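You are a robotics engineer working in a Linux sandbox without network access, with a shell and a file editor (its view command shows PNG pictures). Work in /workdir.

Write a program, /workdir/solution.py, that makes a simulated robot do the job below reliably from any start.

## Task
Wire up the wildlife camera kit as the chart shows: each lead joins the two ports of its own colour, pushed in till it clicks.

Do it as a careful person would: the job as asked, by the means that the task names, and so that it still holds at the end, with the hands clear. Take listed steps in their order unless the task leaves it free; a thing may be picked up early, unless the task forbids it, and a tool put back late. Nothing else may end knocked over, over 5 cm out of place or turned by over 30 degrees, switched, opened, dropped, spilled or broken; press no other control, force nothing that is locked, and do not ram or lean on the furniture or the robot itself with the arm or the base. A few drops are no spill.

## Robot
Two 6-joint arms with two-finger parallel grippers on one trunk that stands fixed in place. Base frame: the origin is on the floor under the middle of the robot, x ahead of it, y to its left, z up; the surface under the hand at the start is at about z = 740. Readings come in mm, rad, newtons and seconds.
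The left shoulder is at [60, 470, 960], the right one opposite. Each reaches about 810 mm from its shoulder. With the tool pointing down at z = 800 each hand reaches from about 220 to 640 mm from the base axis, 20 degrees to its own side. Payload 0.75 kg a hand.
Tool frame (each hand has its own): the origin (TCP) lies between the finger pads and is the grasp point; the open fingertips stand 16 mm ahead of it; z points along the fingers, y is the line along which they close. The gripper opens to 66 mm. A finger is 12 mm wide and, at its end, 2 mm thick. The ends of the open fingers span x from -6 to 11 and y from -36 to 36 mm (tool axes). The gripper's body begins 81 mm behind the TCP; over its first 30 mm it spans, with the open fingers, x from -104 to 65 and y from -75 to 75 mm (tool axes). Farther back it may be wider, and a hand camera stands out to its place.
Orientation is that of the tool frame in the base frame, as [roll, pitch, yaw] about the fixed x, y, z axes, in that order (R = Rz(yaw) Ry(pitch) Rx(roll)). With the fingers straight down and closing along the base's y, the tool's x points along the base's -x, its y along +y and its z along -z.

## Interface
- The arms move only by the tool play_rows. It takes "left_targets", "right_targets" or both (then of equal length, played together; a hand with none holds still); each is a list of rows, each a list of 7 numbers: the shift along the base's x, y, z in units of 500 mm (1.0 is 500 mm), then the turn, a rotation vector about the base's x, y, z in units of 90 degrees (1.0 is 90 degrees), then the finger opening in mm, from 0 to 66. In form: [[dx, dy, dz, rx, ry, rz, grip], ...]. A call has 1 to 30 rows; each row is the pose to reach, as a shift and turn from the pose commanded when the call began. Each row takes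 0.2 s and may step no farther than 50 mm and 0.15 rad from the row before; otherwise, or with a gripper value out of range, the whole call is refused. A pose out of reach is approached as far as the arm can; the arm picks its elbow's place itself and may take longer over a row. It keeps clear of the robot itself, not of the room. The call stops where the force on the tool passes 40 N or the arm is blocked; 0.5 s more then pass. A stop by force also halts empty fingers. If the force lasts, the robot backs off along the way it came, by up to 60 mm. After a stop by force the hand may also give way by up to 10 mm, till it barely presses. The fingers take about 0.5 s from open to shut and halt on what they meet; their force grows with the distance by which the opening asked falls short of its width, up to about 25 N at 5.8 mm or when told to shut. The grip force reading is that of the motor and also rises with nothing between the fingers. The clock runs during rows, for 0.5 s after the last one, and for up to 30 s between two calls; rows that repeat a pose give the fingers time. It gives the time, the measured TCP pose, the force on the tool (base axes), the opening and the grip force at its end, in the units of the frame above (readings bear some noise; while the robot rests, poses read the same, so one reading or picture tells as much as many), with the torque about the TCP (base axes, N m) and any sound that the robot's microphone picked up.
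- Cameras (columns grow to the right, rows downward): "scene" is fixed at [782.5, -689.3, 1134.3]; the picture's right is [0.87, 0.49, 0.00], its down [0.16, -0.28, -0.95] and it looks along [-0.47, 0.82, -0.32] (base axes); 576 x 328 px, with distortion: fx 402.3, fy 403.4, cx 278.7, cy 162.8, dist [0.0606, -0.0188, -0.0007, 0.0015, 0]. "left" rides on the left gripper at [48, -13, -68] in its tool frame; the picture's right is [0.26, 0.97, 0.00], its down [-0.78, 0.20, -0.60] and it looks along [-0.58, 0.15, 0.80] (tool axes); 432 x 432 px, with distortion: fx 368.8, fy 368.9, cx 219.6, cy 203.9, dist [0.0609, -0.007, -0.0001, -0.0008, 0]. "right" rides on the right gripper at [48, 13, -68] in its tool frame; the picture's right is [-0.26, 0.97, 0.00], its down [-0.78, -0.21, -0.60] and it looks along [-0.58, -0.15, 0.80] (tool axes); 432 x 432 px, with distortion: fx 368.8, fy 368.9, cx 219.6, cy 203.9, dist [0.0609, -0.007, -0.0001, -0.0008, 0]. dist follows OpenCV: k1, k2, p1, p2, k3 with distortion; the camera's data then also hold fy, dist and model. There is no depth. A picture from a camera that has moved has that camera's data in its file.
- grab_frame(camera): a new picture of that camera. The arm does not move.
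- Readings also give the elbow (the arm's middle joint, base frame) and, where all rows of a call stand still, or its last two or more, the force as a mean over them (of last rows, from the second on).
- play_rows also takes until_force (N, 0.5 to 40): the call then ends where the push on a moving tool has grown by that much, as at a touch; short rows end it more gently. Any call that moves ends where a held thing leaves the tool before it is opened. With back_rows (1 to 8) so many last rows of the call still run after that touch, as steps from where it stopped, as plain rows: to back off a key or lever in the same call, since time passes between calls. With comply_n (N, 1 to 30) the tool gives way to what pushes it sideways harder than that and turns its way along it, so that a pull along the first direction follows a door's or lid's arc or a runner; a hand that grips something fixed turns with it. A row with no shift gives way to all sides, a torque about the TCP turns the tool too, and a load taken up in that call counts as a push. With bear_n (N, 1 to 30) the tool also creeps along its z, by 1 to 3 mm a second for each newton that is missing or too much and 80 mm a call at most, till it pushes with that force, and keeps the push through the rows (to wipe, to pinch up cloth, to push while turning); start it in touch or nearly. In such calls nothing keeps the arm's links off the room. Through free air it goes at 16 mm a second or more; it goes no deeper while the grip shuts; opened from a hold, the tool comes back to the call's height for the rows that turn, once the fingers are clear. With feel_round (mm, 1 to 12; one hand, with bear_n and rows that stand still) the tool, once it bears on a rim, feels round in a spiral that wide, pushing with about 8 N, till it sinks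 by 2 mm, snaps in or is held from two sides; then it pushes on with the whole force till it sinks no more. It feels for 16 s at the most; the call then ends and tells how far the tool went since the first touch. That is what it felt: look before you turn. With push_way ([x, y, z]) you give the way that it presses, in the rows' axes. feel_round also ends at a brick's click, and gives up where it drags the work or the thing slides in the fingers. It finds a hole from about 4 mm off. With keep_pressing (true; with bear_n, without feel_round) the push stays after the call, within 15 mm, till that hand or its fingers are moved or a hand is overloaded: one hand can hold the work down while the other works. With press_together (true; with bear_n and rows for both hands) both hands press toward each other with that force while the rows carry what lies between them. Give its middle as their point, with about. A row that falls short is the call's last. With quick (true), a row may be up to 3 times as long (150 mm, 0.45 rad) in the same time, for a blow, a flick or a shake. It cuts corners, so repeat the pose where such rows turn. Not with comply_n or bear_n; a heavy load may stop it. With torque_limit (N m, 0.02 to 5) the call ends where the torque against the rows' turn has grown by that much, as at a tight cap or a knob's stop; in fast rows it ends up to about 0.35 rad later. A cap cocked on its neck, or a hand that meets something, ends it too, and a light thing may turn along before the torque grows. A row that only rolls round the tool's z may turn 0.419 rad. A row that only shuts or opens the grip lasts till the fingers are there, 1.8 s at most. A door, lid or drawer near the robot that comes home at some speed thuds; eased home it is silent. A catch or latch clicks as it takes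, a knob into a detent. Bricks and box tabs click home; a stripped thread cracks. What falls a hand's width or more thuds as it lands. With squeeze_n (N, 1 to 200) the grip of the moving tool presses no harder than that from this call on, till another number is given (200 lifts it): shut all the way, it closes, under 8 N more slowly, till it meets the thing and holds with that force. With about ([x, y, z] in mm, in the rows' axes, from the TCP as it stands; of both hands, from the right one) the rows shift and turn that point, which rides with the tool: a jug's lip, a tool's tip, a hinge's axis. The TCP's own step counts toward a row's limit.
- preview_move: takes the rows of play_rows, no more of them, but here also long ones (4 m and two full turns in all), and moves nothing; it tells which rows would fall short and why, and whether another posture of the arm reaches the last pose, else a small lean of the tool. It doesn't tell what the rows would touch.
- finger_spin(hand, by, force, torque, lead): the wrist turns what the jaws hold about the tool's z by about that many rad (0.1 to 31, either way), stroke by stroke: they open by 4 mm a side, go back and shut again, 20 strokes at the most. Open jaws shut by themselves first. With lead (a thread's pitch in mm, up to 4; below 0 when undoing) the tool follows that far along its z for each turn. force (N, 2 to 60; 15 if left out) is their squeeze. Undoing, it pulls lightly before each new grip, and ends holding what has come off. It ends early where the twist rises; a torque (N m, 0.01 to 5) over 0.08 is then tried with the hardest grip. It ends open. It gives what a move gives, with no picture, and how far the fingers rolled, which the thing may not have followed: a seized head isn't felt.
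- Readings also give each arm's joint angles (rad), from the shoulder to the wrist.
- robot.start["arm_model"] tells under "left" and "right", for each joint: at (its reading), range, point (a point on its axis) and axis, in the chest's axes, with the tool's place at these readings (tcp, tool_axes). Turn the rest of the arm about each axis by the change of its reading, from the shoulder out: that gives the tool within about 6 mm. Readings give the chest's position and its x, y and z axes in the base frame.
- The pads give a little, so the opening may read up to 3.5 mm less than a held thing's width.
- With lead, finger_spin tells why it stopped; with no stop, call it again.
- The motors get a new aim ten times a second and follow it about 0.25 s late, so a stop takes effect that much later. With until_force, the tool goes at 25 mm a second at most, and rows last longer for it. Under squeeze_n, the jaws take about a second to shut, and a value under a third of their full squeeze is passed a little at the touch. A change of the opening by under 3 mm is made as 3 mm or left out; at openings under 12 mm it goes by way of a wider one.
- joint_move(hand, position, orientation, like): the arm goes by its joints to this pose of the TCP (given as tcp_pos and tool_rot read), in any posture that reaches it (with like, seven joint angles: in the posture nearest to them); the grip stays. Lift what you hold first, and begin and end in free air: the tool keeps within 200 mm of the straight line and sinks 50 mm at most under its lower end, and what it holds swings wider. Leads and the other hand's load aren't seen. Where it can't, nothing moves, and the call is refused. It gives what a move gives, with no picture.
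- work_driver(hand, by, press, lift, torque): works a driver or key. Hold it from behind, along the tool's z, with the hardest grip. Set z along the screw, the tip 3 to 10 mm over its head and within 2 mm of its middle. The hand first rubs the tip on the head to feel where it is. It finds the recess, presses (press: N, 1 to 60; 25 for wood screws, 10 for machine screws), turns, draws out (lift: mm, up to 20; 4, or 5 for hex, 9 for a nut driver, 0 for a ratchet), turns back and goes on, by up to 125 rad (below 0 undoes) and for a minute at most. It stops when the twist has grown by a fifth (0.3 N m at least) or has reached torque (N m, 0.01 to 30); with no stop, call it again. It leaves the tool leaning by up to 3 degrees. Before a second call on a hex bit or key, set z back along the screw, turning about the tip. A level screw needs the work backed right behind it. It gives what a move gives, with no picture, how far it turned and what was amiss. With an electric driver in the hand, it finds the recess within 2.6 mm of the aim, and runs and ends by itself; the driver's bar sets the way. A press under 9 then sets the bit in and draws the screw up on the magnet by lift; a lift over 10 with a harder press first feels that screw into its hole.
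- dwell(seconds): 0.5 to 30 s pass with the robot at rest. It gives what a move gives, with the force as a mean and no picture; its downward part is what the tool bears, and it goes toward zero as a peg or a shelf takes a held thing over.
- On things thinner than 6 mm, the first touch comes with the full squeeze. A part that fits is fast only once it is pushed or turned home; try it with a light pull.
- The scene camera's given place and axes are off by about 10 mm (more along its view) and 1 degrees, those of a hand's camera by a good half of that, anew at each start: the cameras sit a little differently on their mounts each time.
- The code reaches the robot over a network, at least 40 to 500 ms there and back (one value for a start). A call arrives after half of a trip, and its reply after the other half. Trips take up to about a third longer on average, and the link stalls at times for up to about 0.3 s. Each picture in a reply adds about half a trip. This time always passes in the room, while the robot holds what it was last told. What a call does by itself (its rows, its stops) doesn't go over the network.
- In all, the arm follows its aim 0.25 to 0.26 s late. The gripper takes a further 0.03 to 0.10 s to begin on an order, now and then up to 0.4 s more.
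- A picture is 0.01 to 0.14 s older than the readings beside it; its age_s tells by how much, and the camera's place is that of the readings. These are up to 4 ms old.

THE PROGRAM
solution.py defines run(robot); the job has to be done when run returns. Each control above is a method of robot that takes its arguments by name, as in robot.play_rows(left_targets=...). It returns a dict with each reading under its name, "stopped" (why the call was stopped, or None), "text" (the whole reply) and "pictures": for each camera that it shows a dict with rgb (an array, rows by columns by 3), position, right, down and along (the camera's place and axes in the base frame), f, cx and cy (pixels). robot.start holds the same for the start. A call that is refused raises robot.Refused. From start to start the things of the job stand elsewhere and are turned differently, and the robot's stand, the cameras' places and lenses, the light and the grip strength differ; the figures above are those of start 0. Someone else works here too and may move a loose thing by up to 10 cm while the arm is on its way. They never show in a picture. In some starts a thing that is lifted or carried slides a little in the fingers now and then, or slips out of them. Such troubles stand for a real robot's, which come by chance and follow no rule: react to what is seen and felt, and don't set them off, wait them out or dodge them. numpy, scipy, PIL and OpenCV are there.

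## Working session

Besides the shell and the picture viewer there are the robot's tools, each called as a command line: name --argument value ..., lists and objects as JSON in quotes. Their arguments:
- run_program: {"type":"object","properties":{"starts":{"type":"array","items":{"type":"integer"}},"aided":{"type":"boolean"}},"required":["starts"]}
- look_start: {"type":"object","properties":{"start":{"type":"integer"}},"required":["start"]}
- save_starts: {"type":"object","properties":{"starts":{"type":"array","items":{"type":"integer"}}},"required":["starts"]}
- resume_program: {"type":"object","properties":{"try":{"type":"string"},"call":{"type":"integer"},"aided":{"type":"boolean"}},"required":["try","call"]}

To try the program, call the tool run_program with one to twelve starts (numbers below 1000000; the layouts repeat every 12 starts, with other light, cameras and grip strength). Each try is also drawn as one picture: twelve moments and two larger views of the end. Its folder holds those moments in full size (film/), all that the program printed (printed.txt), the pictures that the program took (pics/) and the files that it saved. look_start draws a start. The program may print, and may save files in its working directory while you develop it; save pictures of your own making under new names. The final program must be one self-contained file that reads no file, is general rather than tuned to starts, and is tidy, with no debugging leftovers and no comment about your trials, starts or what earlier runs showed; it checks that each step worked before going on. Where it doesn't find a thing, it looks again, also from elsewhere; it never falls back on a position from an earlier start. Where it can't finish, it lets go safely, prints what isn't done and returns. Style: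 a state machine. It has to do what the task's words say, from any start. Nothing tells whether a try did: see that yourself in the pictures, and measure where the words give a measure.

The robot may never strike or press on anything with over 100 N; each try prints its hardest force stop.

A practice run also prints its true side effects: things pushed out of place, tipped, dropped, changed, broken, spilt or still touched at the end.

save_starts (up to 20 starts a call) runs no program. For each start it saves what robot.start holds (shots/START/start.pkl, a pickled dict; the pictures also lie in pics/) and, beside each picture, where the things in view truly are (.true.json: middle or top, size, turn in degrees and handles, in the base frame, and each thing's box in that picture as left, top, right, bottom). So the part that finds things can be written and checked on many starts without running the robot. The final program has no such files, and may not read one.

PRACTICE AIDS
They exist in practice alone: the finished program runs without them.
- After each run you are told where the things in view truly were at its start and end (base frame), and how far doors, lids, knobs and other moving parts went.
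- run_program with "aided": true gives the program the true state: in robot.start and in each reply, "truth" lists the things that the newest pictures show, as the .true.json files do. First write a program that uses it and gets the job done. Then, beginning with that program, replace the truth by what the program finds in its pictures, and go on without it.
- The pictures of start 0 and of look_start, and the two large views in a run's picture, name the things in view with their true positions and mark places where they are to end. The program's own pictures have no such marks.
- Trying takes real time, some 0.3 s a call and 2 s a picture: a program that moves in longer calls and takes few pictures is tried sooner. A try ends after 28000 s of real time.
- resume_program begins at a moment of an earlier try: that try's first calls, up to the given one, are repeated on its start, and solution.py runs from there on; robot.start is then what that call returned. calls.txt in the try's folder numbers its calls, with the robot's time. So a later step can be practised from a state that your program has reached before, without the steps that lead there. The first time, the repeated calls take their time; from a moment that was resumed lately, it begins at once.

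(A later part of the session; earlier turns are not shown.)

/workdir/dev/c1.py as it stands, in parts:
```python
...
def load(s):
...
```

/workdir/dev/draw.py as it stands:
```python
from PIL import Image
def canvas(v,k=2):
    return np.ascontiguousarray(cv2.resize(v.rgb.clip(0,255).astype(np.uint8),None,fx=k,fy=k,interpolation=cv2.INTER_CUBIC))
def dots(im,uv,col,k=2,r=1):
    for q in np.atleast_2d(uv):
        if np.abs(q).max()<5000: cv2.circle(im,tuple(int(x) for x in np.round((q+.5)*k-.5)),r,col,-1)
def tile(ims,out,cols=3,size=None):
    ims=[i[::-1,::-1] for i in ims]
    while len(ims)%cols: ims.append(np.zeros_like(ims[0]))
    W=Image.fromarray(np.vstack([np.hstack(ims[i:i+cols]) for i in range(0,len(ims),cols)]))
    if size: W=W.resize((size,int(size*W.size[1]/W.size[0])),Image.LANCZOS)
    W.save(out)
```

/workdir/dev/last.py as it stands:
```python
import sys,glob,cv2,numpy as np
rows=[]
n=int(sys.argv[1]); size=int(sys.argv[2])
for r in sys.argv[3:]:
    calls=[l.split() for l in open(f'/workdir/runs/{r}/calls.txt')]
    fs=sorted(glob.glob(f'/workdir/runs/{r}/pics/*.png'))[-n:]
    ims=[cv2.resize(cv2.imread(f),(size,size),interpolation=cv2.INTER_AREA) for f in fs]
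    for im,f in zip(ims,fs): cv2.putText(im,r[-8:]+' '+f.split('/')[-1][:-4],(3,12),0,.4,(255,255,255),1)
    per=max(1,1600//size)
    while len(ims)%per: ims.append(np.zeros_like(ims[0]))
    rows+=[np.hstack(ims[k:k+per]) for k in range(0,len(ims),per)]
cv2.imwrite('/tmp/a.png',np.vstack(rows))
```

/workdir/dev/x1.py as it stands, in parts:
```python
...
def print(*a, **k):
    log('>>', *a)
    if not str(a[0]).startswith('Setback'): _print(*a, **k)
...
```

View /tmp/a.png

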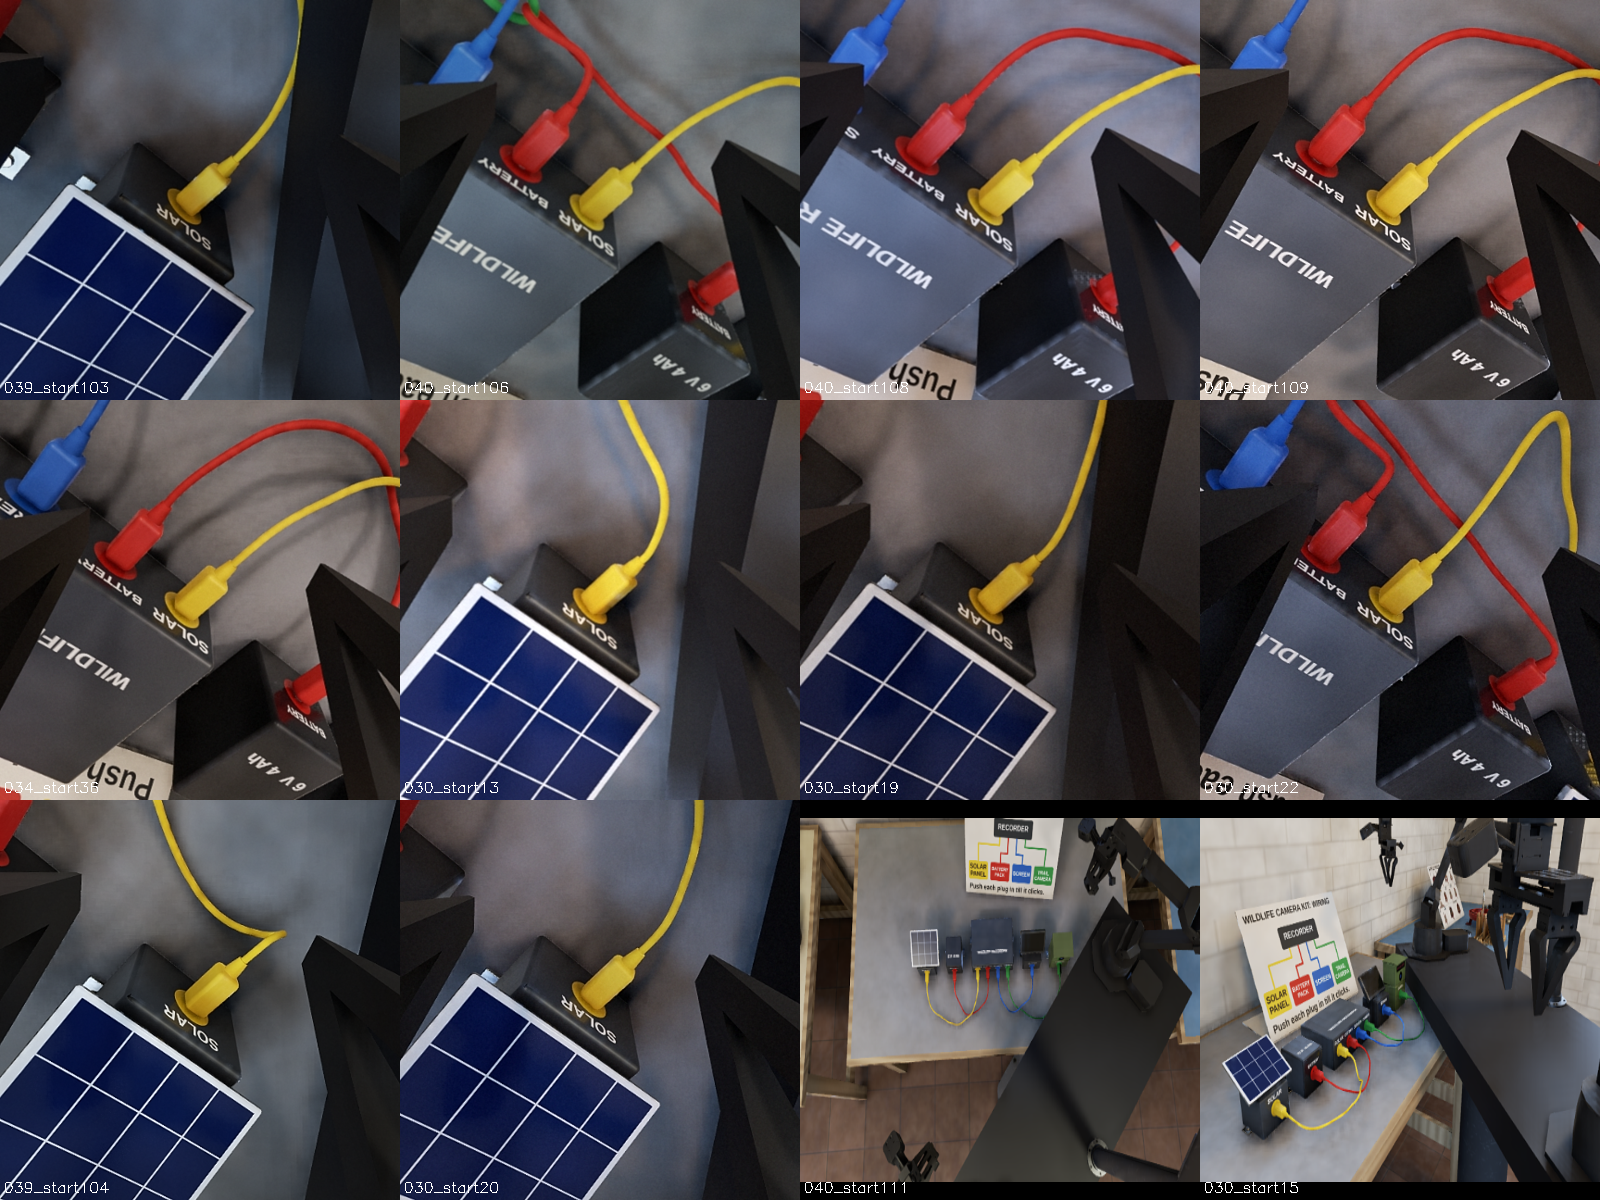

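```bash
cd /workdir && cat dev/lib.py | head -60; cat dev/pics.py
```

```text
import glob
for f in sorted(glob.glob('/workdir/src/*.py'))+['/workdir/dev/wrap.py','/workdir/dev/draw.py']: exec(compile(open(f).read(),f,'exec'))
def true_plugs(rec):
    plugs={}; leads={}
    for n,kw,r in rec:
        for t in r.get('truth',[]):
            if 'plug' in t['name']: plugs[(t['name'].split()[0],tuple(np.round(t['centre'])))]=t
            if 'lead' in t['name']: leads[t['name'].split()[0]]=t
    out=[]
    for (c,_),t in plugs.items():
        a=np.radians(t['yaw']); u=np.array([np.cos(a),np.sin(a),0])
        if u@(np.array(t['centre'])-leads[c]['centre'])<0: u=-u
        out.append((c,np.array(t['centre'])-u*(PIN[c]-10)/2,math.atan2(u[1],u[0])))
    return out
def views_of(rec,job):
    out=[]; H={h.side:h for h in job.hands}; last=rec[0][2]
    for i,(n,kw,r) in enumerate(rec):
        if 'left_tcp_pos' in r: last=r
        if n=='grab_frame':
            v=View(r['pictures'][kw['camera']]); v.hand=H[kw['camera']]; v.read_q=v.hand.chain.solve(v.pose@v.hand.read_mount.inverse(),np.array(last[kw['camera']+'_joint angles'])[JOINTS])[0]; v.hand.place(v); v.call=i; v.width=last[kw['camera']+'_width']; out.append(v)
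    return out
import sys,glob,pickle
from PIL import Image,ImageDraw
# pics.py RUN COLS SIZE calls... [crop=x0,y0,x1,y1]
d=glob.glob('/workdir/runs/'+sys.argv[1]+'*')[0]; cols,size=int(sys.argv[2]),int(sys.argv[3])
rec=pickle.load(open(d+'/rec.pkl','rb')); crop=None; calls=[]; off=0
for a in sys.argv[4:]:
    if a.startswith('crop='): crop=tuple(map(int,a[5:].split(',')))
    elif a.startswith('off='): off=int(a[4:])
    else: calls.append(int(a))
W=Image.new('RGB',(size*cols,size*((len(calls)+cols-1)//cols)))
for i,c in enumerate(calls):
    n,kw,r=rec[c-off]; im=Image.fromarray(r['pictures'][kw['camera']]['rgb'][...,:3]).rotate(180)
    if crop: im=im.crop(crop)
    im=im.resize((size,size),Image.LANCZOS); ImageDraw.Draw(im).text((3,3),f"{c} {kw['camera']}",fill=(255,0,255)); W.paste(im,((i%cols)*size,(i//cols)*size))
W.save('/tmp/a.png')
```

```bash
cd /workdir && python3 dev/last.py 12 400 040_start107; ls runs/040_start107/pics/*.png | wc -l
```

```text
140
```

View /tmp/a.png

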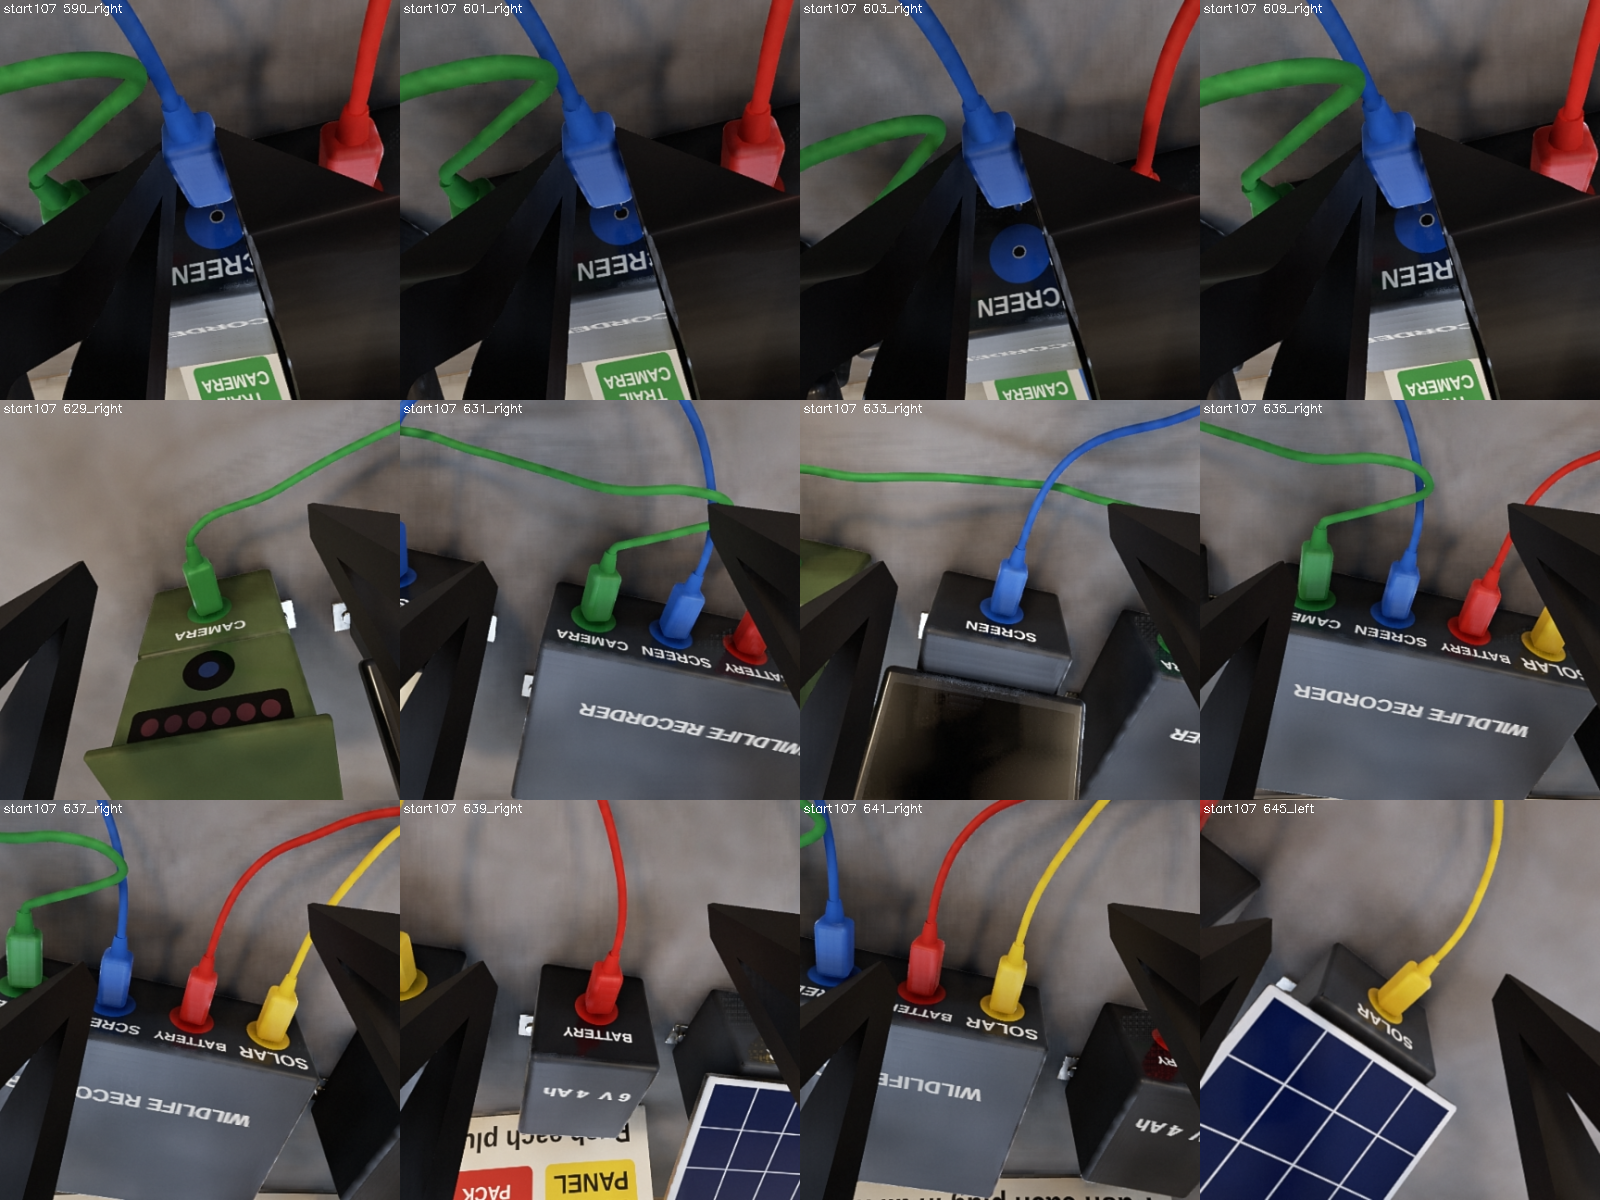

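```bash
cd /workdir && cat > dev/seq.py <<'E'
import sys,glob,cv2,json,numpy as np
# seq.py RUN FROM TO STEP COLS SIZE : pictures of any run (turned upright), with camera place
r,a,b,st,cols,size=sys.argv[1],*map(int,sys.argv[2:7])
fs=[f for f in sorted(glob.glob(f'/workdir/runs/{r}/pics/*.png')) if a<=int(f.split('/')[-1].split('_')[0])<=b][::st]
ims=[]
for f in fs:
    j=json.load(open(f[:-4]+'.json')); im=cv2.resize(cv2.imread(f)[::-1,::-1],(size,size),interpolation=cv2.INTER_AREA)
    cv2.putText(im,f.split('/')[-1][:-4]+' %d %d %d'%tuple(j['position']),(3,12),0,.38,(255,0,255),1); ims.append(im)
while len(ims)%cols: ims.append(np.zeros_like(ims[0]))
cv2.imwrite('/tmp/a.png',np.vstack([np.hstack(ims[k:k+cols]) for k in range(0,len(ims),cols)])); print(len(fs))
E
python3 dev/seq.py 040_start110 235 400 1 8 200
```

```text
30
```

View /tmp/a.png

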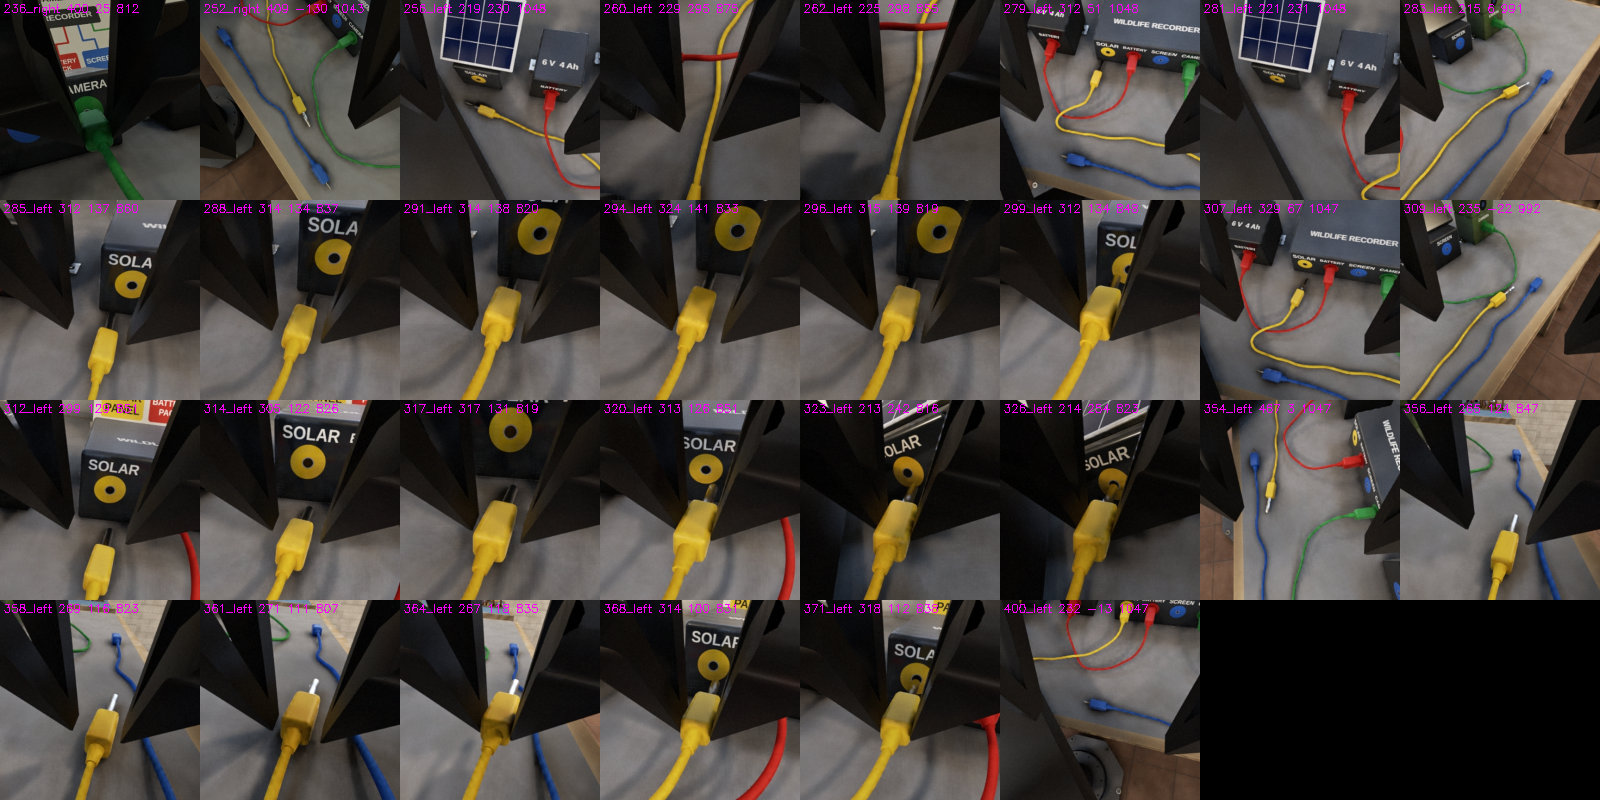

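```bash
cd /workdir && for r in 034_start47 034_start41 030_start22 034_start36 034_start38 030_start13 030_start15 030_start19; do echo "== $r"; grep -E "^   plan|Setback" runs/$r/log.txt | sed -E 's/cost.*//; s/ +/ /g' | cut -c1-130; done
```

```text
== 034_start47
 plan tow green right [ 410.1 -294.7 742.5]h-89 t42 r0 s60 a-2 -> [ 317.9 -429.6 742.5] h-101 
 plan take_up green right [ 334.7 -504.7 748.5]h-83 t30 r0 s-0 a-8 -> [ 434. -453.7 776. ] 
 plan take_up green right [ 374.7 -124.9 747.8]h63 t20 r0 s-0 a-8 -> [ 433.8 -217. 775.9] 
 plan shift red right [ 328.1 -112.3 747.9]h90 t0 r0 s-0 a-2 -> [317.3 25.4 747.5] h93 
 plan take_up red right [ 334.2 -283.6 748.2]h-87 t20 r0 s-0 a-3 -> [ 433.4 -125.2 776.2] 
 plan take_up red left [311. 74.8 748.2]h60 t20 r0 s-0 a-8 -> [433.3 26.6 775.8] 
 plan take_up yellow left [279.2 154.4 747.8]h92 t20 r0 s-0 a-8 -> [433.1 151.9 775.9] 
 plan take_up yellow right [ 278.8 -179. 748.2]h-87 t20 r0 s-0 a-8 -> [433.3 -79.2 776.3] 
 plan take_up blue right [ 247.8 -284.8 746.4]h-92 t20 r-16 s-0 a-3 -> [ 433.6 -328. 776.2] 
 plan take_up blue right [ 261.9 -102.6 748.5]h99 t20 r0 s-0 a-8 -> [ 433.5 -170.9 776.1] 
== 034_start41
 plan take_up green right [ 442. -234. 748.1]h-86 t20 r16 s-0 a-8 -> [ 478. -355. 776.5] 
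 plan take_up green right [382. -7.2 747.8]h71 t20 r0 s-0 a-8 -> [ 478.2 -119.2 775.8] 
 plan take_up red right [ 376.4 -206.8 748.2]h-89 t20 r0 s-0 a-8 -> [477.8 -27. 776.1] 
 plan take_up red left [386.3 96.2 749.4]h98 t20 r0 s-0 a-8 -> [477.8 125.5 776.2] 
 plan take_up yellow left [268.3 230.7 748.2]h99 t20 r0 s-0 a-8 -> [478.1 251.1 775.9] 
 plan take_up yellow left [324.2 -82.1 748.4]h-87 t20 r0 s-0 a-8 -> [477.8 19.4 776.1] 
 plan take_up blue right [ 259.1 -191.9 748. ]h-90 t20 r0 s-0 a-8 -> [ 478.3 -230.8 775.5] 
 plan take_up blue right [280.6 -17.2 748.1]h108 t20 r0 s-0 a-8 -> [477.9 -72.8 776. ] 
== 030_start22
 plan shift green right [ 554.8 -156.2 747.1]h-54 t15 r0 s14 a-2 -> [ 635.3 -313.4 747.5] h-56 
 plan take_up green right [405.3 26.1 747.6]h123 t20 r0 s-0 a-8 -> [491.5 38.5 775.8] 
 plan take_up green right [ 623.6 -300.2 747.2]h-41 t30 r0 s-0 a-8 -> [ 656.3 -130.6 776.3] 
 plan shift yellow left [206.8 259.1 748.3]h130 t-30 r-10 s-166 a-8 -> [277.3 168.7 747.5] h97 
 plan take_up yellow left [273.9 181.5 748.4]h129 t20 r0 s-14 a3 -> [233.6 302.1 776. ] 
>> Setback in take_up: the fingers did not get round the yellow plug
 plan take_up yellow left [273.7 181.4 748.7]h129 t20 r0 s-14 a3 -> [233.6 302.1 776. ] 
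 plan take_up yellow right [350.7 -55.2 748.9]h-59 t30 r0 s-0 a-8 -> [394.7 137.4 775.9] 
 plan tow red right [421.1 -30.5 742.5]h-49 t15 r0 s-0 a-1 -> [ 502.7 -100.4 742.5] h-43 
 plan shift red left [290.2 61.3 747.7]h171 t15 r0 s-0 a4 -> [292.8 37. 747.5] h145 
 plan shift red left [290.6 70.5 748.6]h144 t15 r0 s-0 a4 -> [243.9 87.1 747.5] h146 
 plan take_up red right [495.3 -80.7 749.4]h-44 t20 r0 s-0 a-8 -> [427. 104.4 775.9] 
 plan take_up red right [266.5 107.9 749. ]h143 t30 r-8 s-0 a-3 -> [320.4 213.2 776.1] 
>> Setback in take_up: the red plug is not squarely in the fingers
 plan shift red left [268. 110.8 749. ]h142 t15 r0 s-0 a4 -> [385.5 -19.2 747.5] h-79 
>> Setback in shift: the red plug is not squarely in the fingers
 plan shift red left [268.5 110.6 749.5]h141 t0 r0 s-0 a-2 -> [385.5 -19.2 747.5] h-79 
>> Setback in shift: the red plug is not squarely in the fingers
 plan take_up red right [268.1 110. 749.4]h142 t30 r0 s-14 a3 -> [320.4 213.2 776.1] 
>> Setback in take_up: the red plug is not squarely in the fingers
 plan take_up blue right [266.9 -34.6 747.6]h138 t20 r0 s-0 a-8 -> [459. 71.6 775.9] 
 plan take_up blue right [ 475.5 -214.8 747.7]h-59 t20 r0 s-0 a-8 -> [569.4 -41.1 775.9] 
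 plan take_up red right [276. 119.8 746.6]h135 t30 r-8 s-0 a-8 -> [320.4 213.2 776.1] 
== 034_start36
 plan tow green right [595.7 -96.2 742.5]h-45 t42 r0 s45 a-3 -> [ 628.9 -322.7 742.5] h38 
 plan take_up green right [500.4 -58.3 747.5]h98 t20 r0 s-0 a-8 -> [498.8 46.6 775.9] 
 plan take_up green right [ 634.3 -262.1 748.2]h-13 t30 r0 s-0 a-8 -> [ 667. -120.1 775.6] 
 plan tow red right [428.1 54.3 742.5]h-51 t30 r0 s60 a-1 -> [356. -51.2 742.5] h27 
 plan take_up red left [273. 124.3 748.5]h88 t20 r0 s-0 a-8 -> [325.8 218.5 775.9] 
 plan take_up red right [427. -9.5 748.3]h-13 t30 r0 s-0 a-8 -> [433.9 111. 776.1] 
 plan take_up yellow left [239.1 111.5 748.7]h132 t10 r16 s-0 a-8 -> [237.9 306. 776. ] 
 plan take_up yellow right [353.1 -43.6 748. ]h-50 t30 r0 s-0 a-8 -> [401.3 143.5 776.1] 
 plan take_up blue right [ 455.4 -193.2 748.3]h-44 t20 r0 s-0 a-8 -> [577.3 -32.2 776.4] 
 plan take_up blue right [286.1 -24.7 748.2]h153 t20 r0 s-0 a-8 -> [466.2 78.9 776.1] 
== 034_start38
 plan take_up red left [229.8 200. 748.1]h142 t20 r16 s-0 a-3 -> [326.4 285.6 775.9] 
 plan take_up red left [432.9 36.2 748.1]h-23 t20 r0 s-0 a-8 -> [433.8 178. 775.9] 
 plan regrip red left [418.9 163.2 775.9]h45 t20 r0 s-0 a-8 -> [433.8 178. 775.9] 
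 plan shift yellow right [421.9 -26.9 748.3]h-54 t0 r0 s-0 a-2 -> [453.6 -82.9 747.5] h-60 
 plan take_up yellow left [256.4 277.2 748.2]h118 t10 r0 s-0 a3 -> [238.9 374. 776. ] 
 plan take_up yellow left [382.9 24.9 748.7]h-56 t20 r0 s-0 a-8 -> [401.1 210.5 776.1] 
 plan regrip yellow left [384. 193.5 776.1]h45 t20 r0 s-0 a-8 -> [401.1 210.5 776.1] 
 plan regrip yellow left [384.9 194.4 776.1]h45 t20 r0 s-0 a-8 -> [401.1 210.5 776.1] 
 plan shift green right [484. -47.2 748.4]h-30 t15 r0 s14 a-2 -> [ 601.8 -231.7 747.5] h-49 
 plan take_up green right [ 601.7 -230.3 747.1]h-47 t39 r0 s-0 a-8 -> [664.4 -53.7 776. ] 
 plan take_up green right [342. 100.6 747.9]h126 t39 r-8 s-0 a-8 -> [498.6 113.2 775.9] 
 plan take_up blue right [ 474.2 -136.8 748.5]h-45 t39 r0 s-0 a-8 -> [576.2 35. 776. ] 
 plan take_up blue right [285.4 44.3 747.3]h150 t39 r0 s-0 a-8 -> [466. 145.7 776. ] 
== 030_start13
 plan tow green right [543.6 -35.9 742.5]h-41 t30 r0 s60 a-1 -> [ 599.1 -255.6 742.5] h-55 
>> Setback in tow: the fingers did not get the green cable alone
 plan tow green right [542.9 -34.6 742.5]h-26 t42 r0 s25 a-4 -> [ 599.1 -255.6 742.5] h-55 
 plan take_up green right [400.4 40.9 747.7]h124 t20 r-8 s-0 a-8 -> [500.7 45.4 775.9] 
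 plan take_up green right [ 622.8 -297.8 747.6]h-45 t30 r0 s-0 a-8 -> [ 667.3 -121.7 776.4] 
>> Setback in take_up: the fingers did not get round the green plug
 plan shift green right [ 623.2 -297.4 747.4]h-44 t15 r0 s-0 a-2 -> [ 643. -261.2 747.5] h-20 
 plan take_up green right [ 645.4 -256.7 747.9]h-35 t30 r0 s-0 a-8 -> [ 667.3 -121.7 776.4] 
 plan shift red left [290.8 117.9 748.2]h135 t0 r-0 s180 a-2 -> [290.8 129.1 747.5] h103 
 plan take_up red right [289.9 132.1 747.7]h113 t39 r0 s-0 a-8 -> [328.4 217.2 776. ] 
 plan take_up red right [408.4 -34.4 748. ]h-36 t30 r0 s-0 a-8 -> [435.6 110.2 776. ] 
 plan take_up yellow right [ 508.3 -168.3 747.5]h-76 t30 r8 s-0 a-3 -> [403. 142.7 775.9] 
 plan tow yellow left [247.8 122. 742.5]h-39 t-15 r0 s-0 a2 -> [414.6 5.3 742.5] h141 
 plan take_up yellow left [208.1 135.1 748.4]h164 t10 r0 s14 a-8 -> [240.1 305.6 775.8] 
>> Setback in carry: held like this, the yellow plug cannot reach its port
 plan shift yellow left [368.4 39.6 748. ]h-145 t0 r0 s-0 a-2 -> [370.7 11. 747.5] h-71 
 plan take_up yellow left [314. 28.6 749. ]h-150 t10 r0 s-0 a-8 -> [240.1 305.6 775.8] 
>> Setback in take_up: the yellow plug is not squarely in the fingers
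 plan take_up yellow left [317.1 28.5 748.5]h-152 t20 r8 s-0 a3 -> [240.1 305.6 775.8] 
>> Setback in take_up: the yellow plug is not squarely in the fingers
 plan shift yellow left [318.3 26.8 748.2]h-152 t0 r-0 s180 a-2 -> [370.7 11. 747.5] h-71 
>> Setback in shift: the yellow plug is not squarely in the fingers
 plan take_up yellow left [317.1 27.5 748.5]h-152 t20 r-8 s-0 a3 -> [240.1 305.6 775.8] 
>> Setback in take_up: the yellow plug is not squarely in the fingers
 plan take_up blue right [255.4 18. 748.7]h134 t20 r0 s-0 a-8 -> [467.9 77.9 776. ] 
 plan take_up blue right [ 480.9 -209.8 749. ]h-60 t20 r0 s-0 a-8 -> [579.1 -33.2 776.1] 
 plan take_up yellow left [313.6 28.7 748.2]h-157 t10 r-8 s-0 a-8 -> [240.1 305.6 775.8] 
== 030_start15
 plan shift yellow left [592.9 178.2 749.2]h53 t0 r-10 s-0 a-2 -> [622.7 330.4 747.5] h61 
 plan take_up yellow left [456.5 -35.5 749.3]h-115 t20 r16 s-0 a-8 -> [499.9 -38.9 775.9] 
 plan take_up yellow left [596.8 312.6 748.3]h42 t30 r0 s-0 a-8 -> [660.5 125.8 776.1] 
 plan shift green left [534.7 59.1 749.1]h45 t15 r-20 s-0 a-2 -> [553.3 104.7 747.5] h17 
 plan tow green right [ 309.7 -149.6 742.5]h-125 t0 r-0 s180 a-1 -> [ 289.5 -126.9 742.5] h-103 
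 plan take_up green right [ 280.5 -171.8 746.5]h-102 t20 r0 s-0 a-8 -> [ 239.7 -306.2 775.8] 
 plan take_up green left [414.6 9.5 746. ]h41 t20 r0 s-0 a-8 -> [ 403.7 -137.4 775.9] 
 plan regrip green left [ 390.9 -124.9 775.9]h-44 t30 r0 s-0 a-8 -> [ 403.7 -137.4 775.9] 
 plan take_up red left [450.6 59.1 747.5]h42 t20 r0 s-0 a-8 -> [573.4 36.6 776.1] 
>> Setback in take_up: the fingers did not get round the red plug
 plan tow red left [420.8 34.3 742.5]h39 t0 r0 s-0 a1 -> [460.7 48.4 742.5] h30 
 plan take_up red left [497.4 71.9 748.5]h28 t20 r0 s-0 a-8 -> [573.4 36.6 776.1] 
 plan take_up red left [295.7 -9.6 747.7]h-143 t20 r0 s-0 a-8 -> [467.7 -71.8 776. ] 
 plan take_up blue left [200.8 -70.1 748.4]h-137 t30 r-8 s-0 a-8 -> [ 327.5 -214.6 776.2] 
 plan regrip blue left [ 314.5 -201.9 776.2]h-44 t30 r0 s-0 a-8 -> [ 327.5 -214.6 776.2] 
 plan regrip blue left [ 313.9 -201.3 776.2]h-44 t30 r0 s-0 a-8 -> [ 327.5 -214.6 776.2] 
 plan regrip blue left [ 313.9 -201.3 776.2]h-44 t30 r0 s-0 a-8 -> [ 327.5 -214.6 776.2] 
 plan regrip blue left [ 314.2 -201.6 776.2]h-44 t30 r0 s-0 a-8 -> [ 327.5 -214.6 776.2] 
 plan take_up blue left [346.4 64.7 748.4]h58 t30 r0 s-0 a-8 -> [ 435.8 -104.4 776.1] 
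== 030_start19
 plan shift green right [ 552. -189.5 748. ]h-56 t15 r0 s-0 a-2 -> [ 641.9 -314.6 747.5] h-56 
 plan take_up green right [ 642.5 -314.9 748.2]h-55 t30 r0 s-0 a-8 -> [ 662.5 -131.3 776.3] 
 plan take_up green right [400.2 37.2 748.8]h127 t20 r-8 s-0 a-8 -> [498.1 37.4 775.9] 
 plan take_up red right [254.4 110.7 748. ]h138 t30 r0 s-0 a-8 -> [327.8 211.5 776. ] 
 plan take_up red right [379.9 -69.1 747.8]h-48 t30 r0 s-0 a-8 -> [433.8 103. 776. ] 
 plan shift yellow right [211.3 71. 747.9]h146 t42 r0 s-0 a-2 -> [308.6 142.6 747.5] h98 
 plan take_up yellow left [310.2 154.8 747.6]h101 t20 r0 s-0 a3 -> [240.6 300.9 776. ] 
 plan take_up yellow right [360.1 -57.3 747.6]h-49 t30 r0 s-0 a-8 -> [401.6 136.1 775.9] 
 plan take_up blue right [ 433.2 -187.8 748.9]h-44 t20 r0 s-0 a-8 -> [575.7 -41.9 776. ] 
 plan take_up blue right [284.8 -28.7 748.1]h153 t20 r0 s-0 a-8 -> [465.8 70.3 776. ] 
```

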